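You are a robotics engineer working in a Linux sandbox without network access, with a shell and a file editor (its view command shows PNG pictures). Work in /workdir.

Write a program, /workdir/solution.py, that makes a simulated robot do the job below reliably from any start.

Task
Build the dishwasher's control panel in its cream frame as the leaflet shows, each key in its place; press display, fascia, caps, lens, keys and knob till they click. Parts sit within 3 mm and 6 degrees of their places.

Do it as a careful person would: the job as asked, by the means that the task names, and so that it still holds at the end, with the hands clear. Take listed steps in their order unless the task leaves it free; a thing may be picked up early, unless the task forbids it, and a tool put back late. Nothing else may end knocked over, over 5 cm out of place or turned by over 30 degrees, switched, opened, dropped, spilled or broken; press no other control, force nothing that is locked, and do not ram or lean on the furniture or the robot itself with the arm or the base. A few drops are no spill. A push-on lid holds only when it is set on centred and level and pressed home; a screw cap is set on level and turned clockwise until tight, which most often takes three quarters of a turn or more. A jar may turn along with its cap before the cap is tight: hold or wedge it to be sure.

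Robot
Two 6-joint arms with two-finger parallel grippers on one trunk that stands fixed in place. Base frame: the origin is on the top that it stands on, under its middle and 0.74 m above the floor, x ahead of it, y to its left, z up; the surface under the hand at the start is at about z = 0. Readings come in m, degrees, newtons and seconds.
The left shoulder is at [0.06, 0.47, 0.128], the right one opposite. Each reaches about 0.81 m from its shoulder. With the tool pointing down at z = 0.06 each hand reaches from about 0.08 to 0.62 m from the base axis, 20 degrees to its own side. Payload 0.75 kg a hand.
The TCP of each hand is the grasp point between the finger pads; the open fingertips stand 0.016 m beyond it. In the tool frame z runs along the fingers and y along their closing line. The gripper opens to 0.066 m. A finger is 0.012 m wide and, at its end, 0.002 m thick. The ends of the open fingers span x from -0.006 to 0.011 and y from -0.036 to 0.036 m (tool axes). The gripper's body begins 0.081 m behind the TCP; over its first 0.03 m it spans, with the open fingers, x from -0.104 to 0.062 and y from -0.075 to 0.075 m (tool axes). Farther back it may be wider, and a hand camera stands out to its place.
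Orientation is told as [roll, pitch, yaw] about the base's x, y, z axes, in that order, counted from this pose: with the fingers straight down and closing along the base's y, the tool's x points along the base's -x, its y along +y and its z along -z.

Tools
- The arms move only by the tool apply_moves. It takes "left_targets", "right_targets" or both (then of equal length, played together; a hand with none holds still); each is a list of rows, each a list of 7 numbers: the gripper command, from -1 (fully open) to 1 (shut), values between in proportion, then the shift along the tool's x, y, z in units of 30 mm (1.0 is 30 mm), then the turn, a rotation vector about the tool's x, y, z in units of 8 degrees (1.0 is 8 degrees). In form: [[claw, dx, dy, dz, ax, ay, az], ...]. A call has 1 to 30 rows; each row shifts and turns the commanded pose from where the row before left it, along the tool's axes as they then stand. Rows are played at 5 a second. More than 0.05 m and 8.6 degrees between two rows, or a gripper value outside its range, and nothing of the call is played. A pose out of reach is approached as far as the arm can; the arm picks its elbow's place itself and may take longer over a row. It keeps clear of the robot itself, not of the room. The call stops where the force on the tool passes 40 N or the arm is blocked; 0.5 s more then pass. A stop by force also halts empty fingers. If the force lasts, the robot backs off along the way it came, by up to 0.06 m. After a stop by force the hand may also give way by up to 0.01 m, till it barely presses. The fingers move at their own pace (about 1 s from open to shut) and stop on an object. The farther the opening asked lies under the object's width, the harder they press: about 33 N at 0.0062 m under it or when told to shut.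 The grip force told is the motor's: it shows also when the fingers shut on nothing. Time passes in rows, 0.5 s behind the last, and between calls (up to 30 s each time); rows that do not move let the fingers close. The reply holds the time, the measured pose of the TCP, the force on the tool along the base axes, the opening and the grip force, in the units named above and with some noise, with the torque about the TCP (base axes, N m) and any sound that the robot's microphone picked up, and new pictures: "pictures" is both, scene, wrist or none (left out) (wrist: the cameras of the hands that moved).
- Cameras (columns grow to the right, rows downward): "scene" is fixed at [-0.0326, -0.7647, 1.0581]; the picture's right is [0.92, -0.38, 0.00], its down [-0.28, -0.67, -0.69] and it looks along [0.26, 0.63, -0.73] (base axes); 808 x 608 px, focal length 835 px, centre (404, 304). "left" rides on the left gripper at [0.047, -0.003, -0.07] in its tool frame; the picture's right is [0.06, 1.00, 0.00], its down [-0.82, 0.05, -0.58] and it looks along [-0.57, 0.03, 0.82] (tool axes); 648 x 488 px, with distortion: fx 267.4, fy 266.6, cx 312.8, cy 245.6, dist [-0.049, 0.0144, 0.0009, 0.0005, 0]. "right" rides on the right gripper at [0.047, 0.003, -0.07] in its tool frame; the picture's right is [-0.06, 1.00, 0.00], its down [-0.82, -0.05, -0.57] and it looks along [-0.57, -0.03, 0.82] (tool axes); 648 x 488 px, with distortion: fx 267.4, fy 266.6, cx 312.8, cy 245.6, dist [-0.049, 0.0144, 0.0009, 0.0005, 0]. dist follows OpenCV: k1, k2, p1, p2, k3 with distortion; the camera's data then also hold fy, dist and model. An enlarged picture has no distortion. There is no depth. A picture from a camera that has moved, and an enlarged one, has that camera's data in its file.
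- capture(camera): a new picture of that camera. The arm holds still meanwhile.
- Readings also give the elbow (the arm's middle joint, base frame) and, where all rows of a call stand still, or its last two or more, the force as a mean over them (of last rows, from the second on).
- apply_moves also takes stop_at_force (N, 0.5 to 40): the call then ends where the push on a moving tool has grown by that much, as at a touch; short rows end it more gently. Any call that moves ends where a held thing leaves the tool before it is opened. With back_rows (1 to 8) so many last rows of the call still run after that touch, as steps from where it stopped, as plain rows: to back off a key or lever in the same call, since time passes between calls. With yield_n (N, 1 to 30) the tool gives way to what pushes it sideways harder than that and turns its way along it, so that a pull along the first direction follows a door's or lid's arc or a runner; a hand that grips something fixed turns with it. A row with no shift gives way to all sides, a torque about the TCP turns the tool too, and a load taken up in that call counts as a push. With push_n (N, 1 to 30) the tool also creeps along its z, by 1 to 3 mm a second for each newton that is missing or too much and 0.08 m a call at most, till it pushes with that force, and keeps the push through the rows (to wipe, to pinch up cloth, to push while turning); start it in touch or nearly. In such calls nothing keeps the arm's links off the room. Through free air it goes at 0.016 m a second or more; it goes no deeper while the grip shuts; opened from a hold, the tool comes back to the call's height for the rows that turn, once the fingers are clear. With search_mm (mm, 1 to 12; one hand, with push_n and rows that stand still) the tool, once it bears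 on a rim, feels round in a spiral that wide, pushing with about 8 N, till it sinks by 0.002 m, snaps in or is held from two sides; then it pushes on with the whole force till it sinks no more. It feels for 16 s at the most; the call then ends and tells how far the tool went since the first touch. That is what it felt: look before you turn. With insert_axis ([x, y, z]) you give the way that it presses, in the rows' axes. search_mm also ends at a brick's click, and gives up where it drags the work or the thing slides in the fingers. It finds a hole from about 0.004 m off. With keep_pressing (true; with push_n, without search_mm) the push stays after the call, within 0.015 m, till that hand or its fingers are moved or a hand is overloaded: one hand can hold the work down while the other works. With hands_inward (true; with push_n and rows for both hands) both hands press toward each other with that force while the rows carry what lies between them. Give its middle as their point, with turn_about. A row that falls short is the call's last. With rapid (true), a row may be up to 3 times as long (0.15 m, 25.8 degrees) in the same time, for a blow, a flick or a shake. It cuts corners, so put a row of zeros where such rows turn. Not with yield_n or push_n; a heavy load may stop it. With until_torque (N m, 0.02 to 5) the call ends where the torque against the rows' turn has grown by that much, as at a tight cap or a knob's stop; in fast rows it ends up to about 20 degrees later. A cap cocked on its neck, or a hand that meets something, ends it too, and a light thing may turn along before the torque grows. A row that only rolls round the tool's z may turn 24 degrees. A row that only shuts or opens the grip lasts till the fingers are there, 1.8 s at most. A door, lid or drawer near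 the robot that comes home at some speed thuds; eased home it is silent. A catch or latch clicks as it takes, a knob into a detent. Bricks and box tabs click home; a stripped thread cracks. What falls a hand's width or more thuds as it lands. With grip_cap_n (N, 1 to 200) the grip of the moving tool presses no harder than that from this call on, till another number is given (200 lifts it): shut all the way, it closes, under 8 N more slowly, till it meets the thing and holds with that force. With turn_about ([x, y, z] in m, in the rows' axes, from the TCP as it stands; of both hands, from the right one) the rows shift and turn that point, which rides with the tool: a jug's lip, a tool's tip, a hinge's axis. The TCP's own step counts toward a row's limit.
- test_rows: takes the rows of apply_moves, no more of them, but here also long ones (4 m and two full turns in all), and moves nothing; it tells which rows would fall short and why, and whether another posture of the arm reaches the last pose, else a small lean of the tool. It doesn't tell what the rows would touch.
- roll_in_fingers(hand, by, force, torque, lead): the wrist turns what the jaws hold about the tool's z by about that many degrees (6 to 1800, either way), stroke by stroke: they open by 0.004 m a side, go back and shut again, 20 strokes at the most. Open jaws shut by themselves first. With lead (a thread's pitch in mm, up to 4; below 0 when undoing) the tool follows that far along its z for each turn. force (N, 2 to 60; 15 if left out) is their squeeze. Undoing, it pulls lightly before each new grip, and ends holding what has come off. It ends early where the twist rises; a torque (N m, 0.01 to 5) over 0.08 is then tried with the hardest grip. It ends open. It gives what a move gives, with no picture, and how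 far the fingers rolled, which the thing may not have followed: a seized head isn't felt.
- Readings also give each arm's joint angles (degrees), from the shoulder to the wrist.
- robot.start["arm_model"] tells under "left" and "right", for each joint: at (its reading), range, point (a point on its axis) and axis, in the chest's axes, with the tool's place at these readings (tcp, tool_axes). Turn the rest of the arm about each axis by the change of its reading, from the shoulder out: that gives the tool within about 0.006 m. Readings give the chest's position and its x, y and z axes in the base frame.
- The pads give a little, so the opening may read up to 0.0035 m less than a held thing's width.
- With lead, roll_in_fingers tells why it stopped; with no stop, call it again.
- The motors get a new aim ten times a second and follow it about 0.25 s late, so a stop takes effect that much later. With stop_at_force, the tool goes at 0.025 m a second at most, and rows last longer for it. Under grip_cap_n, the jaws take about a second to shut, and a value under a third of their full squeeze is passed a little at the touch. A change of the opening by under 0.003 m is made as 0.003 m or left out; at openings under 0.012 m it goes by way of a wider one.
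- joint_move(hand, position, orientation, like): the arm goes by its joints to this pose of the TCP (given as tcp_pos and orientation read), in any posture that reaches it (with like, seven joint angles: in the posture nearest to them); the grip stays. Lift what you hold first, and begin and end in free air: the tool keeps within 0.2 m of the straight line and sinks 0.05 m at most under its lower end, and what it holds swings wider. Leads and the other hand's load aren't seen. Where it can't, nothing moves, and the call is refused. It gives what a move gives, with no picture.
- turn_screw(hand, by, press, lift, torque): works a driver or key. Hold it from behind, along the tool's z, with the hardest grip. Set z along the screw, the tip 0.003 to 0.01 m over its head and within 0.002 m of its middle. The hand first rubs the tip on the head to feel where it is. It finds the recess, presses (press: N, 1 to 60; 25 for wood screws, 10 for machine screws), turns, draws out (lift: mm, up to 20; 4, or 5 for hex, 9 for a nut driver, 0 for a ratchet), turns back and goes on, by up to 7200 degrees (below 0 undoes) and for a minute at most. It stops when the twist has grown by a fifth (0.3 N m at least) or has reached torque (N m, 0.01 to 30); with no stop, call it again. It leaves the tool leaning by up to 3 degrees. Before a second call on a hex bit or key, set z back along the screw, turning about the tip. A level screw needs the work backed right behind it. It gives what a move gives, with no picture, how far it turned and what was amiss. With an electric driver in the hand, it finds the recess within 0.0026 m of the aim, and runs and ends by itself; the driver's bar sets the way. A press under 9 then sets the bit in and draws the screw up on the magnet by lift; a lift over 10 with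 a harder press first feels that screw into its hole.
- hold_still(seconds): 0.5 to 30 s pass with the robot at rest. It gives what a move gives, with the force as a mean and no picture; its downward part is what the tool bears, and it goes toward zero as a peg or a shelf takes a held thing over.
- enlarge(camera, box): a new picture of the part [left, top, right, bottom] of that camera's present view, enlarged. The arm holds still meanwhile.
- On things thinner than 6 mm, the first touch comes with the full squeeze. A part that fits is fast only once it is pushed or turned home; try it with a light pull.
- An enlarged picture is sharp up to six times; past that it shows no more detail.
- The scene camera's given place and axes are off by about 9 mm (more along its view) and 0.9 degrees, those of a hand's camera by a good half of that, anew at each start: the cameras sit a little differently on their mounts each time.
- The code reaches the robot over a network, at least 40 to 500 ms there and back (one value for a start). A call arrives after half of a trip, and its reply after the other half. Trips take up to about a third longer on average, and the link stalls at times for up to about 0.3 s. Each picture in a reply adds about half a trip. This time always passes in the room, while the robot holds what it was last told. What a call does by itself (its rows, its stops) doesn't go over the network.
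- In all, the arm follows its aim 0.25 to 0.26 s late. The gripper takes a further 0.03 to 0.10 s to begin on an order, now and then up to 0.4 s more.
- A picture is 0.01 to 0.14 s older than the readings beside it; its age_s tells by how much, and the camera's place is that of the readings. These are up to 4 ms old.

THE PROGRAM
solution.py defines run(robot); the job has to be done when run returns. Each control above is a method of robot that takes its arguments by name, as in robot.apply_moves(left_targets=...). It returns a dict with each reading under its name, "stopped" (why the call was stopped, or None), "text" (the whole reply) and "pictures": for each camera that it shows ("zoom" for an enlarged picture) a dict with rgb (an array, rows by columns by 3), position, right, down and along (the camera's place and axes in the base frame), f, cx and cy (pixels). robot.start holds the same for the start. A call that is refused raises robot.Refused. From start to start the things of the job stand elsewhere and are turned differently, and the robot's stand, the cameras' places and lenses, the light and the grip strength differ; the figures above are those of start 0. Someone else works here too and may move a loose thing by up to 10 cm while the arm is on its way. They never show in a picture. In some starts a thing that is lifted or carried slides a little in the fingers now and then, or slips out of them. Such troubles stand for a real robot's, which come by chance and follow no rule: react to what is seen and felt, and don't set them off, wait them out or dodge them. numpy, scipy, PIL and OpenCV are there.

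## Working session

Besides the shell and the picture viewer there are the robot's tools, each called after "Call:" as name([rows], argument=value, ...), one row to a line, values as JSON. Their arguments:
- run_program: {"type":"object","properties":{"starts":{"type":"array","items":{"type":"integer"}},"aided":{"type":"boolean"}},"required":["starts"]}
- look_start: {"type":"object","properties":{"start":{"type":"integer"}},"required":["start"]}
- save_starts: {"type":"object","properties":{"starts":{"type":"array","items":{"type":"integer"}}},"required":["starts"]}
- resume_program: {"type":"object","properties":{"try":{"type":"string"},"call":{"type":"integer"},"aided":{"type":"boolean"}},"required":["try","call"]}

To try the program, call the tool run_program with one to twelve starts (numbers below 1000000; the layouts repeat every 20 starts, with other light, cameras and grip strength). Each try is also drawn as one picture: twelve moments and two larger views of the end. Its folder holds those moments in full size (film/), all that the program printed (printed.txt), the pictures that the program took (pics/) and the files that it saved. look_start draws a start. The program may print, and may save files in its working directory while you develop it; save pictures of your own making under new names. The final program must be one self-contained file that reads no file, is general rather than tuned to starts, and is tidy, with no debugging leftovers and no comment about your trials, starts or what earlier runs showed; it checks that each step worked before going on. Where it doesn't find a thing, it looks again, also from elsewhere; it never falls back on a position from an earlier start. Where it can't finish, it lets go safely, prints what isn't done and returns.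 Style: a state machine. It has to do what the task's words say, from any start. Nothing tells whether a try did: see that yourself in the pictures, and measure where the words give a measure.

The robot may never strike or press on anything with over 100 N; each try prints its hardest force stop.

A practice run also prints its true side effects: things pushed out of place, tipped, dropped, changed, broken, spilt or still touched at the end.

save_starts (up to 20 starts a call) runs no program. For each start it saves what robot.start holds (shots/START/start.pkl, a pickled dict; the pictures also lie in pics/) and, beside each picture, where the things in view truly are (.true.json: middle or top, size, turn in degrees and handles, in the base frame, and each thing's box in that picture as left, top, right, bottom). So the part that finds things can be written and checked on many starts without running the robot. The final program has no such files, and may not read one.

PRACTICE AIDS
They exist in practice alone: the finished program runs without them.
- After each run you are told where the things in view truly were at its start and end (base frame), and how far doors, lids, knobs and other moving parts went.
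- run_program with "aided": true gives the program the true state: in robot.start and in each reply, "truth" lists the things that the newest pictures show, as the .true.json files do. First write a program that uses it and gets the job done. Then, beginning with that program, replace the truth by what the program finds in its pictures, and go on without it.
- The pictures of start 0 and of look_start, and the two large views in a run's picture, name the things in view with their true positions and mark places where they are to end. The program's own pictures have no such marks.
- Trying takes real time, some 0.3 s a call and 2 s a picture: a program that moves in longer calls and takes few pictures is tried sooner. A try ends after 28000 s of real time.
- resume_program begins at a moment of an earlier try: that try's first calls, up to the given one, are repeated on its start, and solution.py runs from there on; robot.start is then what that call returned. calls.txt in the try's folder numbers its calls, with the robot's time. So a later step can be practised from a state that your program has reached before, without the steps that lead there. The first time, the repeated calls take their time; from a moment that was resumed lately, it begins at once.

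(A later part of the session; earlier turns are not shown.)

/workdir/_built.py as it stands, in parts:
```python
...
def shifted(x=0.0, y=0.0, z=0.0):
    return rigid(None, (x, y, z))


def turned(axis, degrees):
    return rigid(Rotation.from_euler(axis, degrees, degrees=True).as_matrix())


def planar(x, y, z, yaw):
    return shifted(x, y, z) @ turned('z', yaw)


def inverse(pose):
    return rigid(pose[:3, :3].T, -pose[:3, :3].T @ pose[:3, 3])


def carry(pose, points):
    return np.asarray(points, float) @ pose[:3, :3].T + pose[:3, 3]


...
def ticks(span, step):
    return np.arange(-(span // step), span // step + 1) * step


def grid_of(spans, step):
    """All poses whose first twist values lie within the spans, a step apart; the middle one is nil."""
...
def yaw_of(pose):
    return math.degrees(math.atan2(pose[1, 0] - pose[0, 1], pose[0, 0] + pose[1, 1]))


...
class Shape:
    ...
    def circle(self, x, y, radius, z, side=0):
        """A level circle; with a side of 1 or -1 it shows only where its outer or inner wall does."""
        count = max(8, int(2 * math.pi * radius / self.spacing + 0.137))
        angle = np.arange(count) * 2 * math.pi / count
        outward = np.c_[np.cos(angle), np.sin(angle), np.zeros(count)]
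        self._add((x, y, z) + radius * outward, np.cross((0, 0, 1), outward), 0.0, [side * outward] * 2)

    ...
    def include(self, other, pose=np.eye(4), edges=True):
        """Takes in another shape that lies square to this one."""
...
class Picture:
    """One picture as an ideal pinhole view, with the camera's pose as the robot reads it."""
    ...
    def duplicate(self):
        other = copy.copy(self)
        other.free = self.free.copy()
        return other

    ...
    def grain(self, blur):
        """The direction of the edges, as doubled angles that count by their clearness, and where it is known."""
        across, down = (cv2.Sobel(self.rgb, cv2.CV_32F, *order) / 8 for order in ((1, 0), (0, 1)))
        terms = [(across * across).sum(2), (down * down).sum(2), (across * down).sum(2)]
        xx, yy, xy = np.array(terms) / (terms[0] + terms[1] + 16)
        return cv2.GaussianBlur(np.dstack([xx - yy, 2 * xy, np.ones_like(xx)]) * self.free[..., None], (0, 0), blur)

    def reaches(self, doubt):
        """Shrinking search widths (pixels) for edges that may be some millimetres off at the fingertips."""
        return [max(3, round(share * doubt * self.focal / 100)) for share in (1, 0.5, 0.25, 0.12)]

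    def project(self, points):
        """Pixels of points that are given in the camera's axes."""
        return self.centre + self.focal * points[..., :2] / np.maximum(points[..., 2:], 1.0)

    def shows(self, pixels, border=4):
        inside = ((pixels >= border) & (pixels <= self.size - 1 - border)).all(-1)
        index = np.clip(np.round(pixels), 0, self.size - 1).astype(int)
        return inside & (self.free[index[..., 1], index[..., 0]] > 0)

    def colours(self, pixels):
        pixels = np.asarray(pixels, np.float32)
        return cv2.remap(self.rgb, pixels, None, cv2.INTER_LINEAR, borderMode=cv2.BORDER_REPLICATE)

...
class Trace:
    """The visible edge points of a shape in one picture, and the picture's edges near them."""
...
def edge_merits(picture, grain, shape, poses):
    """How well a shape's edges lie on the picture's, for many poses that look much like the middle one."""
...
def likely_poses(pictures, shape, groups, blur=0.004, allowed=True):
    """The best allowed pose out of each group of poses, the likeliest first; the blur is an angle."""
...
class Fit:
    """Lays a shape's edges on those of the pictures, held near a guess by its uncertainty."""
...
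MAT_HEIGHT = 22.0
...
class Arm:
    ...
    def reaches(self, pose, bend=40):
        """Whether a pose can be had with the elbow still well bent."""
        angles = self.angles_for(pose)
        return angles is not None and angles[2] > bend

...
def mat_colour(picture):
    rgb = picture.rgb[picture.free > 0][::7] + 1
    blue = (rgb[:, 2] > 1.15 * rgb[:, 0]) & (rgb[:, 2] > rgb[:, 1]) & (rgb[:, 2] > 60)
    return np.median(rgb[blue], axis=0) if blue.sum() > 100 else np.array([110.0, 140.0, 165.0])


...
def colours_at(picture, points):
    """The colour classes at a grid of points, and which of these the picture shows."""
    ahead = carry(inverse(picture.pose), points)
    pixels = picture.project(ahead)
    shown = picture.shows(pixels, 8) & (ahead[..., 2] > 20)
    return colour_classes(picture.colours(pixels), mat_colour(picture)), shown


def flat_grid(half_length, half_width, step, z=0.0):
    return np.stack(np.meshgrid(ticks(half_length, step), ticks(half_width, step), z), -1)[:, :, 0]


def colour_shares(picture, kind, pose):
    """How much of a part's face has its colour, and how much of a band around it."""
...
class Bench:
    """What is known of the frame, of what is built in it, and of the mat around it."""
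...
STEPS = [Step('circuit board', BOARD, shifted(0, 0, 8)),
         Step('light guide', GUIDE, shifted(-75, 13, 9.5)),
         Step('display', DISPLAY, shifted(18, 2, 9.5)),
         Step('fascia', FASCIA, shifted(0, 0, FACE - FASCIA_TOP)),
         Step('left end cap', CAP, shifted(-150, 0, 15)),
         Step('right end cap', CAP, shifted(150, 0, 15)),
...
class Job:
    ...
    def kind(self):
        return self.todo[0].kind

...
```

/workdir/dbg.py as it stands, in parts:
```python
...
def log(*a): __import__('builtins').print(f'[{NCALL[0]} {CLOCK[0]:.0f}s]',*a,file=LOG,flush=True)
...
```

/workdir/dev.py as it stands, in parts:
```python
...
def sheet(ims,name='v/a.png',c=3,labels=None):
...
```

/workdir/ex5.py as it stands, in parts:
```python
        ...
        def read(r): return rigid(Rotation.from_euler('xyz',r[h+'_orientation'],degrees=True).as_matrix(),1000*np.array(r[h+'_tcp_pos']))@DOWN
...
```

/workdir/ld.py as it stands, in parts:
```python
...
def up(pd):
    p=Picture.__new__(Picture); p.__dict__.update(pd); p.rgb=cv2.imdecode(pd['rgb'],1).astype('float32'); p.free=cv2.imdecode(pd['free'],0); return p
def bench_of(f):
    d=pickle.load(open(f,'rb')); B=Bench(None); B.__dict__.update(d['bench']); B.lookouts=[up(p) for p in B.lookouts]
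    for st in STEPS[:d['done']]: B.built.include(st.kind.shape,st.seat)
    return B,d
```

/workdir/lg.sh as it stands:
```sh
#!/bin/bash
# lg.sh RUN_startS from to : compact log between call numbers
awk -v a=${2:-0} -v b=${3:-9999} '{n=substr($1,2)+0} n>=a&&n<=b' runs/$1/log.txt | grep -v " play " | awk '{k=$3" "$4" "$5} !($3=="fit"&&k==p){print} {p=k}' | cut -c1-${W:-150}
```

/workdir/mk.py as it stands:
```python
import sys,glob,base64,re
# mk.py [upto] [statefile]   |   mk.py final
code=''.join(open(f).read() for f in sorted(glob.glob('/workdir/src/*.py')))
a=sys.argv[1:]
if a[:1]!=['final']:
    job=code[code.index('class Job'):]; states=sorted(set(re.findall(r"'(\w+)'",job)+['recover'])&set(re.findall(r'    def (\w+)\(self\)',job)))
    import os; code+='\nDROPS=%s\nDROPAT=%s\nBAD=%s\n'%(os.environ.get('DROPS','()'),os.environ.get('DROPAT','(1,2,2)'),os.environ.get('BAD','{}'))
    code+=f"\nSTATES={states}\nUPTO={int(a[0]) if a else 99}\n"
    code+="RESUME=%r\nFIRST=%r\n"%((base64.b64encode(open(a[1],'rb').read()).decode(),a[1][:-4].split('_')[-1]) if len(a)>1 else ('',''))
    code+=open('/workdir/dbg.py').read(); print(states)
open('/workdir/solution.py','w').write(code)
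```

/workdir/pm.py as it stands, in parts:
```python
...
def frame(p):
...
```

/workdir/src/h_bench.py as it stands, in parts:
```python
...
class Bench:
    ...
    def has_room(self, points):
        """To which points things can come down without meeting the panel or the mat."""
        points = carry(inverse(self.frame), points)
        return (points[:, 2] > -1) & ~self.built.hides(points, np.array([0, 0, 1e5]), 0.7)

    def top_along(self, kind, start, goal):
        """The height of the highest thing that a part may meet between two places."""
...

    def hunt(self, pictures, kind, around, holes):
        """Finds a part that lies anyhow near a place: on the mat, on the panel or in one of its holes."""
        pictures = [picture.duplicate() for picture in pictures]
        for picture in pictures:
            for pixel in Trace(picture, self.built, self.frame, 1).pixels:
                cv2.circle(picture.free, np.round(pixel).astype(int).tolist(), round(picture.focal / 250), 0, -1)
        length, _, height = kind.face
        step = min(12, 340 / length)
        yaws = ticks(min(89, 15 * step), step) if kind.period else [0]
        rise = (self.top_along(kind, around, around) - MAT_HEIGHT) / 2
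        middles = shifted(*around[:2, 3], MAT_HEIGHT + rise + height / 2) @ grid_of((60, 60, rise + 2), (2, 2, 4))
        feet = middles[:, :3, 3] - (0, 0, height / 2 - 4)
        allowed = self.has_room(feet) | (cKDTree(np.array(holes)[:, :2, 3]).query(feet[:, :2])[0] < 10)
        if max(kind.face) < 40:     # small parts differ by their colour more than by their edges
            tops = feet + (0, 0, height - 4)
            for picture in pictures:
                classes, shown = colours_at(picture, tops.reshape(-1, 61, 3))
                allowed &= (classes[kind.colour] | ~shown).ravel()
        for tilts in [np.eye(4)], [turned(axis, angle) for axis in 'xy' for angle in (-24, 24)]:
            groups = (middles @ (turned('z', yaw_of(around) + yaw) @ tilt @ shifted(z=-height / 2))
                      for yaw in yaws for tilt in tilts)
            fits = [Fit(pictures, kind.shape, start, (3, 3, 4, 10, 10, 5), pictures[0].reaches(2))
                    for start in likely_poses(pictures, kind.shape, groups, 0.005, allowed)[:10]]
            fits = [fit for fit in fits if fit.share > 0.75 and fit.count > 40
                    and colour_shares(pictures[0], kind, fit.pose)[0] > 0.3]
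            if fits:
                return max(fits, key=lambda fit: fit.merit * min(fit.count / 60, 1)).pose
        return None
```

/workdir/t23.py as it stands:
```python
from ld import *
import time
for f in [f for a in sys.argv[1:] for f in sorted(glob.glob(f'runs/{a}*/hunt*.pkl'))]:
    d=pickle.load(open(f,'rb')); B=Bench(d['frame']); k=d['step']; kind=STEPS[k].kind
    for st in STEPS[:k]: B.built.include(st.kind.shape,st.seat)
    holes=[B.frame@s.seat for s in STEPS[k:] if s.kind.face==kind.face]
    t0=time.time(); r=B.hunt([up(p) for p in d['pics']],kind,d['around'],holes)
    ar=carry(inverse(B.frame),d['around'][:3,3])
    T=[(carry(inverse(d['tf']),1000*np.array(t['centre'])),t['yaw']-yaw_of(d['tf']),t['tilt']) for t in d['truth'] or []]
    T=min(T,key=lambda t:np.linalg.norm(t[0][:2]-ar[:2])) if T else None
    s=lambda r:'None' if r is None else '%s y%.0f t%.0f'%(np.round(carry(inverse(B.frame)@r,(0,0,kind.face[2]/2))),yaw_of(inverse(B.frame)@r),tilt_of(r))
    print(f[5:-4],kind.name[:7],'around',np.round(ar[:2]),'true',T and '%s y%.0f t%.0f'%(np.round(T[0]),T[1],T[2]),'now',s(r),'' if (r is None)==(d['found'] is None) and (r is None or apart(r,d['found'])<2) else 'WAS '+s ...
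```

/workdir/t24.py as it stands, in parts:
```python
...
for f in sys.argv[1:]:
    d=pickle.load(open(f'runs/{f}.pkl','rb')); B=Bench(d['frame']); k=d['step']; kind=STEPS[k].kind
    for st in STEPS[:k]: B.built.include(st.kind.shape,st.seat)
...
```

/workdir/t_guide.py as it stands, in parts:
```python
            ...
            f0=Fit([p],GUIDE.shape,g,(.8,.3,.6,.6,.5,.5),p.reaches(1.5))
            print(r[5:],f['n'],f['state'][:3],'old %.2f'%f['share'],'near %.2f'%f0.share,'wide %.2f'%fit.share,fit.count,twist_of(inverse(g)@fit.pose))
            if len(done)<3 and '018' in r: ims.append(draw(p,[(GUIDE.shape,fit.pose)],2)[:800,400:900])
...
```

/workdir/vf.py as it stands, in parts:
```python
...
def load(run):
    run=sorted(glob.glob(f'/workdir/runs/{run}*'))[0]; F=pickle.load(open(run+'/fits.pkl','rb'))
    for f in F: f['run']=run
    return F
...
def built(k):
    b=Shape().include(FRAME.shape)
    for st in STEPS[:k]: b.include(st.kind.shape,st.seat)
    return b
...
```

```bash
cd /workdir && cat dbg.py ld.py sub.py; python3 mk.py 14; time python3 t24.py 021_start26/hunt0357 021_start26/hunt0454; ls runs/*/hunt*.pkl | wc -l
```

```text
# ======================= development wrapper
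import pickle, io, os, base64, time as _time
np.set_printoptions(precision=2,suppress=True,linewidth=200)
LOG=open('log.txt','w'); FITS=[]; NCALL=[0]; CLOCK=[0]; JOB=[None]; STATE=['']
def log(*a): __import__('builtins').print(f'[{NCALL[0]} {CLOCK[0]:.0f}s]',*a,file=LOG,flush=True)
NAMES={'circuit board':'circuit board','light guide':'light guide','display':'display module','fascia':'panel fascia','end cap':'end cap','lens':'display lens','power key':'power key','option key':'option key','start key':'start key','dial ring':'dial ring','knob':'programme knob'}
TF=[None];LAST=[None];LM=['']
def truth(T):
    J=JOB[0]
    for t in T:
        if t['name']=='panel frame': TF[0]=planar(1000*t['centre'][0],1000*t['centre'][1],22,t['yaw'])
    if TF[0] is None or not J.todo: return
    st=J.todo[0]; c=[]
    for t in T:
        if t['name']==NAMES[st.kind.name]:
            p=carry(inverse(TF[0]@st.seat),1000*np.array(t['centre'])); c.append((np.linalg.norm(p),p,t))
    LAST[0]=[t for _,_,t in c]
    if STATE[0] in('search','look_near','approach'):
        if c and J.lying is not None:
            _,p,t=min(c,key=lambda q:np.linalg.norm(1000*np.array(q[2]['centre'][:2])-J.lying[:2,3])); m=('   LOST',carry(inverse(TF[0]),1000*np.array(t['centre'])),'yaw',round(t['yaw']-yaw_of(TF[0])),'tilt',t['tilt'])
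            if str(m)!=LM[0]: log(*m)
            LM[0]=str(m)
    elif c:
        _,p,t=min(c,key=lambda q:q[0]); log('   TRUE %.1f %.1f foot %.1f top %.1f'%(p[0],p[1],*(1000*np.array(t['foot_top_z'])-22-st.seat[2,3])),'yaw',round(t['yaw']-yaw_of(TF[0]),2),'tilt',t['tilt'])
class Spy:
    def __init__(s,r): s._r=r; s.start=r.start; s.Refused=r.Refused
    def __getattr__(s,n):
        def f(**k):
            NCALL[0]+=1; r=getattr(s._r,n)(**k); CLOCK[0]=r.get('clock',CLOCK[0])
            if r.get('truth') and r.get('pictures') and STATE[0]!='survey': truth(r['truth'])
            extra=[l for l in r['text'].split('\n') if l.strip() and not l.startswith(('left joints','right joints','truth','stops so far','left_','right_','clock','chest','picture'))]
            if n not in('capture','enlarge') and extra: log('   SAYS',' | '.join(extra).replace('the commanded pose is now the measured one','').replace('(the readings are from after the stop)',''))
            return r
        return f
_fi=Fit.__init__
def _fit(s,pictures,shape,guess,doubt,reaches=(8,4,3),blockers=(),start=None):
    _fi(s,pictures,shape,guess,doubt,reaches,blockers,start)
    if STATE[0]=='survey' or len(pictures)>1: return
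    p=pictures[0]
    if not hasattr(p,'n'):
        p.n=p.call; cv2.imwrite(f'p{p.n:04d}.jpg',np.round(p.rgb).astype('uint8')[:,:,::-1],[cv2.IMWRITE_JPEG_QUALITY,97])
    J=JOB[0]; name='built' if shape is J.bench.built else 'part'
    FITS.append(dict(n=p.n,state=STATE[0],step=len(STEPS)-len(J.todo),what=name,pic={k:(np.packbits(v) if k=='free' else v) for k,v in vars(p).items() if k!='rgb'},guess=guess,pose=s.pose,doubt=doubt,share=s.share,count=s.count,blockers=[b[1] for b in blockers],hand=J.arm.pose,frame=J.bench.frame,opening=J.arm.opening))
    log(f'   fit {name} p{p.n} n={s.count} share={s.share:.2f} moved',twist_of(inverse(guess)@s.pose),'strain %.1f'%s.strain)
Fit.__init__=_fit
_placed=Arm.placed
def _plc(a,d):
    p=_placed(a,d); p.call=NCALL[0]; return p
Arm.placed=_plc
_play=Arm.play
def _pl(a,aims):
    r=_play(a,aims); J=JOB[0]; o=''
    if STATE[0] in VERBOSE and J.todo and len(aims):
        t=twist_of(inverse(J.seat)@a.pose@(J.held if J.held is not None else inverse(shifted(z=J.kind.face[2])@J.grip.turn)))
        log('   play',len(aims),o or '',t,'F',a.force,'open %.0f'%a.opening)
    return r
Arm.play=_pl
VERBOSE=('align','insert','press','feel')
_me=Job.measure
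def _mea(J,*a,**k):
    r=_me(J,*a,**k); log('   EST',twist_of(inverse(J.seat)@J.arm.pose@J.held),'held',twist_of(J.grip.pose@J.held)); return r
Job.measure=_mea
_fm=Job.feel_mat
def _fma(J):
    z=J.lying[2,3]; _fm(J); log('   MAT seen %.1f felt %.1f'%(z-22,J.lying[2,3]-22),J.arm.force)
Job.feel_mat=_fma
def _pk(p): return {**vars(p),'rgb':cv2.imencode('.jpg',np.round(p.rgb).astype('uint8'),[cv2.IMWRITE_JPEG_QUALITY,95])[1],'free':cv2.imencode('.png',p.free)[1]}
def _up(pd):
    p=Picture.__new__(Picture); p.__dict__.update(pd); p.rgb=cv2.imdecode(pd['rgb'],1).astype('float32'); p.free=cv2.imdecode(pd['free'],0); return p
def _dump(J):
    d={k:v for k,v in vars(J).items() if k not in('start','bench','todo','arms','arm','grip','survey')}
    d['arms']=[{k:(vars(v) if k=='chain' else v) for k,v in vars(a).items() if k!='robot'} for a in J.arms]
    d['arm']=J.arms.index(J.arm); d['done']=len(STEPS)-len(J.todo); d['call']=NCALL[0]; d['grip']=J.grip and vars(J.grip); B=J.bench
    d['bench']=dict(site=B.site,frame=B.frame,doubt=B.doubt,lookouts=[_pk(p) for p in B.lookouts],ruled_out=[])
    return pickle.dumps(d)
def _load(robot,b):
    d=pickle.loads(b); J=Job.__new__(Job); done=d.pop('done'); NCALL[0]=d.pop('call'); J.__dict__.update(d); J.arms=[]
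    for ad in d['arms']:
        a=Arm.__new__(Arm); a.__dict__.update(ad); a.robot=robot; a.chain=Chain.__new__(Chain); a.chain.__dict__.update(ad['chain']); J.arms.append(a)
    J.bench=B=Bench(None); B.__dict__.update(d['bench']); B.lookouts=[_up(p) for p in B.lookouts]; J.grip=J.grip and Grip(**J.grip)
    J.arm=J.arms[d['arm']]; J.todo=STEPS[done:]
    for st in STEPS[:done]: B.built.include(st.kind.shape,st.seat)
    return J
_hunt=Bench.hunt
def _hu(B,pictures,kind,around,holes):
    t0=_time.process_time(); r=_hunt(B,pictures,kind,around,holes); J=JOB[0]
    pickle.dump(dict(pics=[_pk(p) for p in pictures],step=len(STEPS)-len(J.todo),around=around,frame=B.frame,truth=LAST[0],tf=TF[0],found=r),open(f'hunt{NCALL[0]:04d}.pkl','wb'))
    log('   HUNT',None if r is None else (carry(inverse(B.frame)@r,(0,0,kind.face[2]/2)),'yaw %.0f tilt %.0f'%(yaw_of(inverse(B.frame)@r),tilt_of(r))),'%.0fs'%(_time.process_time()-t0)); return r
Bench.hunt=_hu
_cs=colour_shares
def colour_shares(p,k,pose):
    r=_cs(p,k,pose); log('   colour %.2f %.2f'%tuple(r)); return r
_mv=Arm.move
def _mov(a,*g,**k):
    _mv(a,*g,**k); m=np.linalg.norm((a.pose-g[-1])[:3,3])
    if m>9 and not k.get('touching'): log('   MISS %.0f'%m,(a.pose-g[-1])[:3,3])
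Arm.move=_mov
# emulated drops: DROPS = share of steps in which the fingers open at a random moment of the carry
import random as _rnd
DROP=dict(step=None,left=None)
_ca=Arm._call
def _cal(a,control,**k):
    J=JOB[0]; key=a.side+'_targets'
    if DROPS and control=='apply_moves' and J and J.held is not None and STATE[0] in('bring','align','set_down'):
        n=len(STEPS)-len(J.todo)
        if DROP['step']!=n:
            _rnd.seed(int(1e6*abs(a.told[0,3]))); DROP.update(step=n,left=_rnd.choice(DROPAT) if n in DROPS else None,leg=0)
        f=__import__('sys')._getframe(); names=[]
        while f: names.append(f.f_code.co_name); f=f.f_back
        if DROP['left'] is not None and 'carry_to' in names:
            DROP['leg']+=1; rows=k[key]
            if DROP['leg']>=DROP['left'] and (STATE[0]=='bring' or DROP['left']==1):
                cut=_rnd.randint(max(1,len(rows)//4),max(1,len(rows)-2)); DROP['left']=None; op=claw_for(J.grip.width+6)
                rows=rows[:cut]+[[op]+r[1:] for r in rows[cut:cut+2]]; log('   DROP at row',cut,'of',len(k[key]))
                _ca(a,control,**{key:rows}); r=_ca(a,control,**{key:[[1,0,0,0,0,0,0]]}); r['stopped']='dropped on purpose'; return r
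    return _ca(a,control,**k)
Arm._call=_cal
# emulated bad insertions: BAD = {step: how many times}
_ins=Job.insert
def _insert(J):
    n=len(STEPS)-len(J.todo)
    if BAD.get(n,0)>0:
        BAD[n]-=1; _rnd.seed(int(1e6*abs(J.arm.told[0,3]))); a=_rnd.uniform(0,6.283); r=_rnd.choice((1.5,2.5,4,7)); off=(r*math.cos(a),0.6*r*math.sin(a)); log('   DROP bad insert',np.array(off))
        J.arm.move(shifted(*J.seat[:3,:2]@off)@J.over_seat(J.kind.entry-2),pace=3,touching=True); J.let_go(); return 'check'
    return _ins(J)
Job.insert=_insert
_to=Job.touch
def _touch(J,*a):
    r=_to(J,*a); log('   FELT %.1f'%r[1]); return r
Job.touch=_touch
def _wrap(name):
    f=getattr(Job,name)
    def g(J):
        STATE[0]=name
        if name in('find','recover','bring'): open(f's{NCALL[0]:04d}_{name}.pkl','wb').write(_dump(J))
        log(name.upper(),J.todo[0].name if J.todo else '',J.arm.side)
        if name=='find' and len(STEPS)-len(J.todo)>=UPTO: return 'park'
        try: return f(J)
        except Trouble as t: raise
    setattr(Job,name,g)
for _n in STATES: _wrap(_n)
def run(robot):
    robot=Spy(robot)
    if RESUME: J=_load(robot,base64.b64decode(RESUME)); first=J.survey; J.survey=lambda:FIRST
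    else: J=Job(robot)
    JOB[0]=J
    global print
    import builtins; _p=builtins.print; print=lambda *a:(log('PRINT',*a),_p(*[str(x)[:70] for x in a]))
    try: J.run()
    finally:
        pickle.dump(FITS,open('fits.pkl','wb')); log('friction',[a.friction for a in J.arms])
from dev import *
def up(pd):
    p=Picture.__new__(Picture); p.__dict__.update(pd); p.rgb=cv2.imdecode(pd['rgb'],1).astype('float32'); p.free=cv2.imdecode(pd['free'],0); return p
def bench_of(f):
    d=pickle.load(open(f,'rb')); B=Bench(None); B.__dict__.update(d['bench']); B.lookouts=[up(p) for p in B.lookouts]
    for st in STEPS[:d['done']]: B.built.include(st.kind.shape,st.seat)
    return B,d
def sub(f,a,b):
    f='/workdir/src/'+f if '/' not in f and f[1]=='_' else f
    s=open(f).read(); assert s.count(a)==1,(f,a,s.count(a)); open(f,'w').write(s.replace(a,b))
['advance', 'align', 'approach', 'bring', 'check', 'feel', 'find', 'give_up', 'grasp', 'insert', 'look_near', 'park', 'press', 'recover', 'search', 'set_down', 'survey']
021_start26/hunt0357 from truth 92 0.90 0.87 [-0.74  0.05 -0.75 -2.48  0.86  0.54] [np.float64(1.0), np.float64(0.0)]
    84 0.80 0.75 [-40.29 -23.55  17.32  -2.37  -1.65 -89.06] [np.float64(0.7699115044247787), np.float64(0.32860520094562645)]
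    103 0.65 0.57 [-42.12 -23.17  14.1    2.49   9.47  90.88] [np.float64(0.589041095890411), np.float64(0.3060747663551402)]
    104 0.62 0.57 [-6.27  0.7  -1.53  0.52 -0.77 -2.42] [np.float64(0.7379679144385026), np.float64(0.12276785714285714)]
021_start26/hunt0454 from truth 0 0.00 0.00 [0. 0. 0. 0. 0. 0.] [np.float64(0.0), np.float64(0.0)]
    74 0.76 0.65 [ 29.07 216.03  23.98  34.27   4.28   2.15] [np.float64(1.0), np.float64(0.6691176470588235)]
    52 0.67 0.66 [ 28.04 215.04  25.16  12.69  -2.09   1.33] [np.float64(0.9245283018867925), np.float64(0.9829059829059829)]
    71 0.51 0.45 [ 92.93 159.6   10.7    3.39  -2.74  86.8 ] [np.float64(0.9518716577540107), np.float64(0.3950892857142857)]
51
real	0m7.337s
user	0m7.531s
sys	0m0.342s
```

View /workdir/v/a.png

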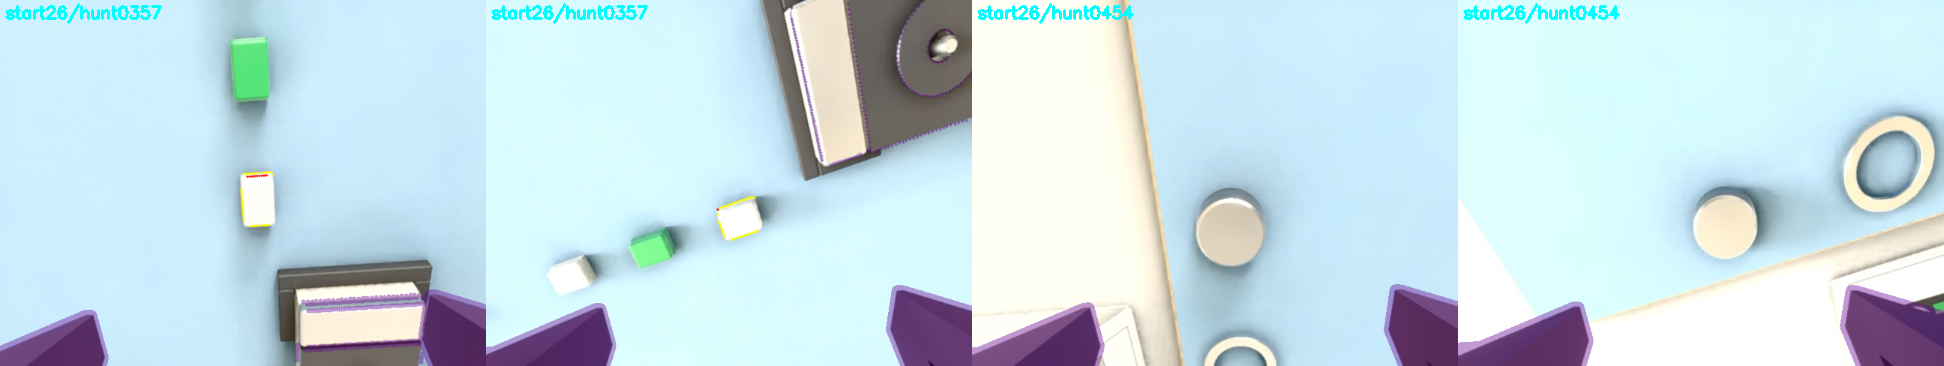

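```bash
cd /workdir && cat > e1.py <<'EOF'
from sub import sub
s=open('src/h_bench.py').read()
i=s.index('    def hunt(self')
s=s[:i]+'''    def may_lie(self, pictures, kind, middles, holes):
        """At which points the middle of a part can be."""
        feet = middles - (0, 0, kind.face[2] / 2 - 4)
        in_hole = cKDTree(np.array(holes)[:, :2, 3]).query(feet[:, :2])[0] < 10
        possible = self.has_room(feet) | in_hole
        if max(kind.face) < 40:     # a small part rests on what is right under it, and shows by its colour
            possible &= ~self.has_room(feet - (0, 0, 12)) | in_hole
            for picture in pictures:
                tops = np.resize(feet + (0, 0, kind.face[2] - 4), (len(feet) // 100 + 1, 100, 3))
                classes, shown = colours_at(picture, tops)
                possible &= (classes[kind.colour] | ~shown).ravel()[:len(feet)]
        return possible

    def hunt(self, pictures, kind, around, holes):
        """Finds a part that lies anyhow near a place: on the mat, on the panel or in one of its holes."""
        pictures = [picture.duplicate() for picture in pictures]
        for picture in pictures:
            for pixel in Trace(picture, self.built, self.frame, 1).pixels:
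                cv2.circle(picture.free, np.round(pixel).astype(int).tolist(), round(picture.focal / 250), 0, -1)
        length, _, height = kind.face
        step = min(12, 340 / length)
        yaws = ticks(min(89, 15 * step), step) if kind.period else [0]
        rise = (self.top_along(kind, around, around) - MAT_HEIGHT) / 2
        middles = shifted(*around[:2, 3], MAT_HEIGHT + rise + height / 2) @ grid_of((60, 60, rise + 2), (2, 2, 4))
        allowed = self.may_lie(pictures, kind, middles[:, :3, 3], holes)

        def convincing(fit):
            inside, outside = colour_shares(pictures[0], kind, fit.pose)
            return (fit.share > 0.75 and fit.count > 40 and inside > 0.3 and (outside < 0.25 or max(kind.face) > 30)
                    and self.may_lie(pictures, kind, carry(fit.pose, [(0, 0, height / 2)]), holes)[0])

        for tilts in [np.eye(4)], [turned(axis, angle) for axis in 'xy' for angle in (-24, 24)]:
            groups = (middles @ (turned('z', yaw_of(around) + yaw) @ tilt @ shifted(z=-height / 2))
                      for yaw in yaws for tilt in tilts)
            fits = [Fit(pictures, kind.shape, start, (3, 3, 4, 10, 10, 5), pictures[0].reaches(2))
                    for start in likely_poses(pictures, kind.shape, groups, 0.005, allowed)[:10]]
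            fits = list(filter(convincing, fits))
            if fits:
                return max(fits, key=lambda fit: fit.merit * min(fit.count / 60, 1)).pose
        return None
'''
open('src/h_bench.py','w').write(s)
EOF
python3 e1.py; cat dev.py | head -20; time python3 t23.py 0 2>&1 | cut -c1-200
```

```text
import glob,pickle,sys,os
def load_src(upto=None):
    code=''.join(open(f).read() for f in sorted(glob.glob('/workdir/src/*.py')) if upto is None or os.path.basename(f)[0]<=upto)
    open('/workdir/_built.py','w').write(code)
load_src()
from _built import *
def draw(pic,items,scale=1,gam=0.75,spread=0.7):
    im=(255*(np.clip(pic.rgb,0,255)/255.)**gam).astype('uint8')[:,:,::-1].copy()
    im[pic.free==0]=(im[pic.free==0]*0.6+np.array([60,0,40])).astype('uint8')
    if scale!=1: im=cv2.resize(im,None,fx=scale,fy=scale,interpolation=cv2.INTER_CUBIC)
    for it in items:
        sh,pose=it[:2]
        t=Trace(pic,sh,pose,3,it[2] if len(it)>2 else ())
        if not len(t.points): continue
        for p,h in zip(t.pixels,t.hits(pose)):
            cv2.circle(im,tuple(int(v) for v in ((p+0.5)*scale-0.5)*16),16,(0,255,255) if h else (0,0,255),-1,cv2.LINE_AA,4)
    return im
def sheet(ims,name='v/a.png',c=3,labels=None):
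    H=max(i.shape[0] for i in ims);W=max(i.shape[1] for i in ims); out=[]
    for k,i in enumerate(ims):
020_start16/hunt0058 circuit around [-63.  83.] true [-111.   89.   25.] y-0 t15 now [-110.   95.    8.] y-0 t15  3s
020_start16/hunt0075 circuit around [-44.  78.] true [-69.  81.  24.] y-0 t11 now [-69.  85.   3.] y0 t10  4s
020_start16/hunt0088 circuit around [ 0. 64.] true [ 0. 62. 20.] y-0 t0 now [ 0. 63.  1.] y-0 t0  4s
020_start16/hunt0181 light g around [-77.  14.] true [-81.  13.  17.] y-0 t79 now None  15s
020_start16/hunt0190 light g around [274. 112.] true [-81.  13.  17.] y-0 t79 now None  16s
020_start16/hunt0198 light g around [258. 157.] true [-81.  13.  17.] y-0 t79 now None  15s
020_start16/hunt0206 light g around [238. 113.] true [-81.  13.  17.] y-0 t79 now None  14s
020_start16/hunt0214 light g around [289. 111.] true [-81.  13.  17.] y-0 t79 now None  14s
020_start16/hunt0222 light g around [283. 158.] true [-81.  13.  17.] y-0 t79 now None  14s
020_start17/hunt0064 circuit around [0. 2.] true [ 0.  3. 35.] y-0 t20 now [ 0.  9. 17.] y0 t20  4s
020_start17/hunt0121 light g around [-76.  32.] true [-77.  64.   6.] y-0 t0 now None  14s
020_start17/hunt0129 light g around [-77.  64.] true [-77.  64.   6.] y-0 t0 now None  16s
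020_start17/hunt0138 light g around [142.  53.] true [-77.  64.   6.] y-0 t0 now None  15s
020_start17/hunt0147 light g around [-57.  63.] true [-77.  64.   6.] y-0 t0 now None  14s
020_start17/hunt0155 light g around [-182.    1.] true [-77.  64.   6.] y-0 t0 now None  14s
020_start17/hunt0164 light g around [149.  86.] true [-77.  64.   6.] y-0 t0 now None  13s
020_start17/hunt0172 light g around [121.  87.] true [-77.  64.   6.] y-0 t0 now None  14s
020_start18/hunt0065 circuit around [-1. 23.] true [-4. 55. 29.] y-0 t32 now [-2. 46. 15.] y1 t33  15s
020_start18/hunt0134 light g around [-75.  15.] true [-76.  41.   6.] y1 t0 now None  15s
020_start18/hunt0142 light g around [-75.  42.] true [-76.  41.   6.] y1 t0 now None  16s
020_start18/hunt0151 light g around [289. 111.] true [-76.  41.   6.] y1 t0 now None  16s
020_start18/hunt0160 light g around [-91.  43.] true [-76.  41.   6.] y1 t0 now None  17s
020_start18/hunt0186 light g around [-76.  42.] true [-76.  41.   6.] y1 t0 now [-77.  41.   4.] y1 t3  16s
020_start18/hunt0192 light g around [-77.  42.] true [-76.  41.   6.] y1 t0 now [-77.  42.   4.] y1 t4  4s
020_start19/hunt0059 circuit around [-175.  118.] true [-216.  115.   28.] y2 t0 now [-216.  116.    9.] y2 t0  4s
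020_start19/hunt0072 circuit around [-110.   90.] true [-151.   92.   26.] y2 t17 now [-151.   98.    8.] y2 t17  4s
020_start19/hunt0114 light g around [143. 108.] true [-345.   45.    6.] y-0 t0 now None  16s
020_start19/hunt0171 display around [-143.   54.] true [-184.   50.    6.] y-1 t0 now [-184.   51.    7.] y-1 t3  3s
021_start20/hunt0186 fascia around [-1.  0.] true [ 0.  0. 28.] y-0 t0 now [-3. -2. 26.] y-0 t0  6s
021_start20/hunt0217 fascia around [68. 80.] true [68. 80. 14.] y-0 t10 now [69. 79. 12.] y-0 t10  3s
021_start20/hunt0516 option  around [300. 206.] true [206.  45.   7.] y1 t0 now None  7s
021_start20/hunt0525 option  around [284. 206.] true [206.  45.   7.] y1 t0 now None  7s
021_start21/hunt0383 option  around [-88. -10.] true [-88.  -9.  33.] y-0 t0 now [-88.  -9.  34.] y-1 t4 WAS [-151.   16.   30.] y88 t11 3s
021_start21/hunt0398 option  around [-153.   16.] true [-88.  -8.  33.] y-0 t0 now None  10s
021_start21/hunt0484 option  around [299. 207.] true [-62.  -8.  32.] y-0 t0 now None  8s
021_start21/hunt0493 option  around [284. 205.] true [-62.  -8.  32.] y-0 t0 now None  7s
021_start21/hunt0502 option  around [187. 187.] true [-62.  -8.  32.] y-0 t0 now None  8s
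021_start21/hunt0508 option  around [145. -41.] true [-62.  -9.  32.] y-0 t0 now None  10s
021_start21/hunt0514 option  around [145. -40.] true [-62.  -9.  32.] y-0 t0 now None  10s
021_start21/hunt0520 option  around [145. -41.] true [-62.  -9.  32.] y-0 t0 now None WAS [150. -20.  36.] y-88 t34 10s
021_start21/hunt0528 option  around [146. -19.] true [-62.  -9.  32.] y-0 t0 now None  10s
021_start21/hunt0534 option  around [145. -41.] true [-62.  -9.  32.] y-0 t0 now None  11s
021_start22/hunt0189 display around [23.  3.] true [24.  1. 17.] y-2 t5 now [23.  1. 17.] y-2 t4  3s
021_start22/hunt0301 end cap around [395. 130.] true [404. 180.   9.] y-0 t0 now [404. 180.   4.] y0 t2  2s
021_start25/hunt0229 end cap around [-397.  127.] true [-389.   72.    9.] y-0 t0 now [-391.   70.    7.] y0 t1  2s
021_start26/hunt0357 option  around [200.  45.] true [205.  45.   7.] y-0 t0 now None  8s
021_start26/hunt0454 option  around [296. 205.] true [205.  45.   7.] y-0 t0 now None  7s
021_start26/hunt0463 option  around [280. 204.] true [205.  45.   7.] y-0 t0 now None  7s
021_start26/hunt0472 option  around [286. 218.] true [205.  45.   7.] y-0 t0 now None  8s
021_start27/hunt0361 option  around [77. 64.] true [ 74. 126.   7.] y-11 t0 now [ 73. 126.   8.] y-11 t2  2s
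021_start28/hunt0231 end cap around [394. 130.] true [375. 184.   9.] y-0 t0 now [375. 183.   9.] y-1 t2  2s
real	7m59.006s
user	8m8.201s
sys	0m26.612s
```

```bash
cd /workdir && cat > t25.py <<'EOF'
from ld import *
import _built as S
f=sys.argv[1]
d=pickle.load(open(f'runs/{f}.pkl','rb')); B=Bench(d['frame']); k=d['step']; kind=STEPS[k].kind
for st in STEPS[:k]: B.built.include(st.kind.shape,st.seat)
holes=[B.frame@s.seat for s in STEPS[k:] if s.kind.face==kind.face]
t=min(d['truth'],key=lambda t:np.linalg.norm(1000*np.array(t['centre'][:2])-d['around'][:2,3]))
tp=B.frame@inverse(d['tf'])@planar(1000*t['centre'][0],1000*t['centre'][1],1000*t['foot_top_z'][0],t['yaw'])
lp=S.likely_poses
def spy(pics,shape,groups,blur,allowed):
    groups=list(groups)
    for g in groups[:15]:
        m=[edge_merits(p,p.grain(blur*p.focal),shape,g) for p in pics]; tot=sum(m)*allowed
        near=np.linalg.norm((g-tp)[:,:3,3],axis=1)<4
        print('yaw %.0f'%yaw_of(inverse(tp)@g[0]),'best %.2f'%tot.max(),np.round((g[tot.argmax()]-tp)[:3,3]),'near %.2f'%tot[near].max(),'unmasked %.2f'%sum(m)[near].max(),[round(float(x[near].max()),2) for x in m],allowed[near].mean())
    return lp(pics,shape,groups,blur,allowed)
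S.likely_poses=spy
B.hunt([up(p) for p in d['pics']],kind,d['around'],holes)
EOF
python3 t25.py 021_start26/hunt0357 | head -15; ./lg.sh 021_start26 350 365
```

```text
yaw -82 best 0.36 [-52.  47.   5.] near 0.00 unmasked 0.60 [0.22, 0.42] 0.0
yaw -70 best 0.27 [-2. 11. -3.] near 0.00 unmasked 0.41 [0.17, 0.24] 0.0
yaw -58 best 0.35 [-2. 11. -3.] near 0.00 unmasked 0.29 [0.17, 0.13] 0.0
yaw -46 best 0.34 [-2. 11. -3.] near 0.00 unmasked 0.14 [0.09, 0.06] 0.0
yaw -34 best 0.39 [ 0. 11. -3.] near 0.00 unmasked 0.29 [0.17, 0.14] 0.0
yaw -22 best 0.42 [ 2. 11. -3.] near 0.00 unmasked 0.56 [0.27, 0.31] 0.0
yaw -10 best 0.61 [ 2. 11. -3.] near 0.00 unmasked 0.96 [0.44, 0.52] 0.0
yaw 2 best 0.58 [ 2. 11. -3.] near 0.00 unmasked 1.15 [0.57, 0.58] 0.0
yaw 14 best 0.38 [ 0. 11. -3.] near 0.00 unmasked 0.75 [0.37, 0.41] 0.0
yaw 26 best 0.32 [ 0. 11. -3.] near 0.00 unmasked 0.39 [0.2, 0.22] 0.0
yaw 38 best 0.30 [ 2. 11. -3.] near 0.00 unmasked 0.30 [0.2, 0.13] 0.0
yaw 50 best 0.43 [ 2. 11. -3.] near 0.00 unmasked 0.26 [0.13, 0.15] 0.0
yaw 62 best 0.36 [ 4. 11. -3.] near 0.00 unmasked 0.29 [0.12, 0.25] 0.0
yaw 74 best 0.41 [-54.  47.   5.] near 0.00 unmasked 0.42 [0.17, 0.29] 0.0
yaw 86 best 0.36 [-54.  47.   5.] near 0.00 unmasked 0.68 [0.28, 0.45] 0.0
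[350 592s]    LOST [205.  45.   7.] yaw 0 tilt 0
[350 592s]    fit part p350 n=98 share=0.66 moved [ 0.2  -0.19  1.51  0.09  0.02 -2.37] strain 1.3
[350 592s]    colour 1.00 0.00
[350 592s] PRINT Half key: the part is not where it was seen
[350 592s] LOOK_NEAR Half key right
[357 600s]    fit built p356 n=272 share=0.91 moved [ 1.13 -0.02  1.42  0.09  0.18  0.08] strain 1.1
[357 600s]    colour 0.00 0.00
[357 600s]    colour 0.00 0.00
[357 600s]    HUNT None 6s
[357 600s] FIND Half key right
[357 600s] APPROACH Half key right
[359 613s]    LOST [305.  45.   7.] yaw 0 tilt 0
[359 613s]    fit part p359 n=66 share=0.97 moved [ 0.48 -0.48  1.29 -0.01 -0.   -2.4 ] strain 1.2
[359 613s]    colour 1.00 0.00
[359 613s] GRASP Half key right
[361 617s]    MAT seen 1.3 felt 1.6 [-4.1 -2.1 13.1]
[365 623s] SET_DOWN Half key right
```

```bash
cd /workdir && cat > t26.py <<'EOF'
from ld import *
d=pickle.load(open('runs/021_start26/hunt0357.pkl','rb'))
for p in d['pics']:
    p=up(p); print(mat_colour(p), p.rgb[int(215/.75),int(255/.75)],p.rgb[int(200/.75),int(258/.75)])
for r in sorted(glob.glob('runs/02[01]_start*')):
    fs=sorted(glob.glob(r+'/s*_find.pkl'))
    if not fs: continue
    B,d=bench_of(fs[0]); M=np.array([mat_colour(p) for p in B.lookouts])
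    print(r[5:],np.round(np.log((M[:,2]+8)/(M[:,0]+8)),2),np.round(M[0]),np.round(M[3]))
    R=[]
    for f in sorted(glob.glob(r+'/p*.jpg'))[::5]:
        p=Picture.__new__(Picture); p.rgb=cv2.imread(f)[:,:,::-1].astype('float32'); p.free=np.ones(p.rgb.shape[:2],'uint8'); m=mat_colour(p); R.append(np.log((m[2]+8)/(m[0]+8)))
    print('     other',np.round(np.percentile(R,[0,10,50,100]),2))
EOF
python3 t26.py
```

```text
[190. 234. 255.] [255. 255. 247.] [255. 255. 249.]
[206. 252. 256.] [253. 255. 255.] [185. 202. 211.]
020_start16 [0.29 0.27 0.29 0.29 0.26 0.26 0.25 0.25] [105. 130. 143.] [112. 138. 152.]
     other [0.23 0.24 0.26 0.28]
020_start17 [0.35 0.35 0.35 0.35 0.34 0.35 0.34 0.34] [115. 146. 166.] [118. 151. 171.]
     other [0.32 0.33 0.35 0.37]
020_start18 [0.36 0.36 0.36 0.36 0.3  0.31 0.29 0.29] [135. 173. 197.] [156. 199. 226.]
     other [0.27 0.28 0.29 0.37]
020_start19 [0.36 0.36 0.36 0.35 0.3  0.31 0.31 0.31] [111. 141. 162.] [123. 156. 178.]
     other [0.29 0.3  0.31 0.35]
021_start20 [0.28 0.28 0.28 0.28 0.31 0.31 0.3  0.3 ] [129. 157. 173.] [130. 159. 175.]
     other [0.26 0.27 0.29 0.33]
021_start21 [0.27 0.27 0.27 0.27 0.16 0.16 0.15 0.15] [140. 170. 185.] [142. 173. 189.]
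     other [0.14 0.14 0.16 0.28]
021_start22 [0.34 0.35 0.35 0.35 0.41 0.4  0.4  0.4 ] [121. 149. 174.] [142. 174. 204.]
     other [0.32 0.33 0.35 0.41]
021_start24 [0.2  0.21 0.2  0.21 0.21 0.21 0.21 0.2 ] [146. 176. 181.] [150. 180. 186.]
     other [0.19 0.19 0.2  0.22]
021_start25 [0.32 0.32 0.32 0.33 0.36 0.37 0.36 0.36] [112. 141. 157.] [115. 145. 163.]
     other [0.29 0.31 0.34 0.38]
021_start26 [0.29 0.29 0.29 0.3  0.34 0.35 0.35 0.33] [159. 197. 216.] [177. 219. 241.]
     other [0.21 0.27 0.29 0.36]
021_start27 [0.43 0.44 0.45 0.44 0.44 0.44 0.44 0.43] [ 94. 126. 149.] [100. 136. 159.]
     other [0.4  0.41 0.43 0.45]
021_start28 [0.2  0.21 0.21 0.21 0.26 0.26 0.25 0.26] [121. 144. 150.] [134. 160. 167.]
     other [0.18 0.19 0.25 0.28]
```

Call:
save_starts(starts=[100,101,102,103,104,105,106,107,108,109,110,111,112,113,114,115,116,117,118,119])

```text
shots/100: start.pkl, pics/000_scene.true.json, pics/000_right.true.json, pics/000_left.true.json
shots/101: start.pkl, pics/000_scene.true.json, pics/000_right.true.json, pics/000_left.true.json
shots/102: start.pkl, pics/000_scene.true.json, pics/000_right.true.json, pics/000_left.true.json
shots/103: start.pkl, pics/000_scene.true.json, pics/000_right.true.json, pics/000_left.true.json
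shots/104: start.pkl, pics/000_scene.true.json, pics/000_right.true.json, pics/000_left.true.json
shots/105: start.pkl, pics/000_scene.true.json, pics/000_right.true.json, pics/000_left.true.json
shots/106: start.pkl, pics/000_scene.true.json, pics/000_right.true.json, pics/000_left.true.json
shots/107: start.pkl, pics/000_scene.true.json, pics/000_right.true.json, pics/000_left.true.json
shots/108: start.pkl, pics/000_scene.true.json, pics/000_right.true.json, pics/000_left.true.json
shots/109: start.pkl, pics/000_scene.true.json, pics/000_right.true.json, pics/000_left.true.json
shots/110: start.pkl, pics/000_scene.true.json, pics/000_right.true.json, pics/000_left.true.json
shots/111: start.pkl, pics/000_scene.true.json, pics/000_right.true.json, pics/000_left.true.json
shots/112: start.pkl, pics/000_scene.true.json, pics/000_right.true.json, pics/000_left.true.json
shots/113: start.pkl, pics/000_scene.true.json, pics/000_right.true.json, pics/000_left.true.json
shots/114: start.pkl, pics/000_scene.true.json, pics/000_right.true.json, pics/000_left.true.json
shots/115: start.pkl, pics/000_scene.true.json, pics/000_right.true.json, pics/000_left.true.json
shots/116: start.pkl, pics/000_scene.true.json, pics/000_right.true.json, pics/000_left.true.json
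shots/117: start.pkl, pics/000_scene.true.json, pics/000_right.true.json, pics/000_left.true.json
shots/118: start.pkl, pics/000_scene.true.json, pics/000_right.true.json, pics/000_left.true.json
shots/119: start.pkl, pics/000_scene.true.json, pics/000_right.true.json, pics/000_left.true.json
```

Call:
save_starts(starts=[120,121,122,123,124,125,126,127,128,129,130,131,132,133,134,135,136,137,138,139])

```text
shots/120: start.pkl, pics/000_scene.true.json, pics/000_right.true.json, pics/000_left.true.json
shots/121: start.pkl, pics/000_scene.true.json, pics/000_right.true.json, pics/000_left.true.json
shots/122: start.pkl, pics/000_scene.true.json, pics/000_right.true.json, pics/000_left.true.json
shots/123: start.pkl, pics/000_scene.true.json, pics/000_right.true.json, pics/000_left.true.json
shots/124: start.pkl, pics/000_scene.true.json, pics/000_right.true.json, pics/000_left.true.json
shots/125: start.pkl, pics/000_scene.true.json, pics/000_right.true.json, pics/000_left.true.json
shots/126: start.pkl, pics/000_scene.true.json, pics/000_right.true.json, pics/000_left.true.json
shots/127: start.pkl, pics/000_scene.true.json, pics/000_right.true.json, pics/000_left.true.json
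shots/128: start.pkl, pics/000_scene.true.json, pics/000_right.true.json, pics/000_left.true.json
shots/129: start.pkl, pics/000_scene.true.json, pics/000_right.true.json, pics/000_left.true.json
shots/130: start.pkl, pics/000_scene.true.json, pics/000_right.true.json, pics/000_left.true.json
shots/131: start.pkl, pics/000_scene.true.json, pics/000_right.true.json, pics/000_left.true.json
shots/132: start.pkl, pics/000_scene.true.json, pics/000_right.true.json, pics/000_left.true.json
shots/133: start.pkl, pics/000_scene.true.json, pics/000_right.true.json, pics/000_left.true.json
shots/134: start.pkl, pics/000_scene.true.json, pics/000_right.true.json, pics/000_left.true.json
shots/135: start.pkl, pics/000_scene.true.json, pics/000_right.true.json, pics/000_left.true.json
shots/136: start.pkl, pics/000_scene.true.json, pics/000_right.true.json, pics/000_left.true.json
shots/137: start.pkl, pics/000_scene.true.json, pics/000_right.true.json, pics/000_left.true.json
shots/138: start.pkl, pics/000_scene.true.json, pics/000_right.true.json, pics/000_left.true.json
shots/139: start.pkl, pics/000_scene.true.json, pics/000_right.true.json, pics/000_left.true.json
```

```bash
cd /workdir && cat > t27.py <<'EOF'
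from ld import *
rows=[];ims={}
for f in sorted(glob.glob('shots/*/start.pkl'),key=lambda f:int(f.split('/')[1])):
    s=pickle.load(open(f,'rb')); n=int(f.split('/')[1])
    for side in('left','right'):
        p=Picture(s['pictures'][side])
        # points on the mat
        g=flat_grid(70,120,4,22)+(340,143 if side=='left' else -143,0)
        px=p.project(carry(inverse(p.pose),g)); c=p.colours(px)[p.shows(px)]
        m=np.median(c,0); mc=mat_colour(p)
        rows.append((n,side=='left',*m,*mc)); ims[(n,side)]=p.rgb
R=np.array(rows); m=R[:,2:5]
print(len(R))
for name,v in (('r',m[:,0]),('b/r',m[:,2]/m[:,0]),('g/r',m[:,1]/m[:,0]),('b/g',m[:,2]/m[:,1]),('err',np.abs(np.log(R[:,5:]/m)).max(1))):
    o=np.argsort(v); print(name,np.round(np.percentile(v,[0,2,10,50,90,98,100]),2),R[o[:3],:2].tolist(),R[o[-3:],:2].tolist())
sel=[]
for v in m[:,0],m[:,2]/m[:,0],m[:,2]/m[:,1]:
    o=np.argsort(v); sel+=[o[0],o[-1]]
sheet([cv2.resize(ims[(int(R[i,0]),'left' if R[i,1] else 'right')].astype('uint8')[:,:,::-1],None,fx=.8,fy=.8) for i in sel],labels=[str(np.round(R[i,:5])) for i in sel])
EOF
python3 t27.py
```

```text
120
r [ 65.92  72.61  79.71  99.21 118.33 130.17 143.97] [[2.0, 0.0], [13.0, 1.0], [11.0, 0.0]] [[108.0, 1.0], [107.0, 1.0], [5.0, 1.0]]
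b/r [1.12 1.18 1.25 1.35 1.5  1.58 1.85] [[6.0, 1.0], [123.0, 1.0], [12.0, 0.0]] [[108.0, 0.0], [118.0, 0.0], [127.0, 1.0]]
g/r [1.13 1.15 1.19 1.25 1.32 1.37 1.55] [[123.0, 1.0], [106.0, 1.0], [119.0, 1.0]] [[139.0, 0.0], [118.0, 0.0], [127.0, 1.0]]
b/g [0.97 1.   1.03 1.08 1.14 1.17 1.19] [[6.0, 1.0], [122.0, 0.0], [114.0, 1.0]] [[108.0, 0.0], [0.0, 0.0], [127.0, 1.0]]
err [0.01 0.02 0.04 0.09 0.18 0.2  0.27] [[5.0, 0.0], [125.0, 1.0], [0.0, 1.0]] [[109.0, 0.0], [133.0, 0.0], [129.0, 0.0]]
```

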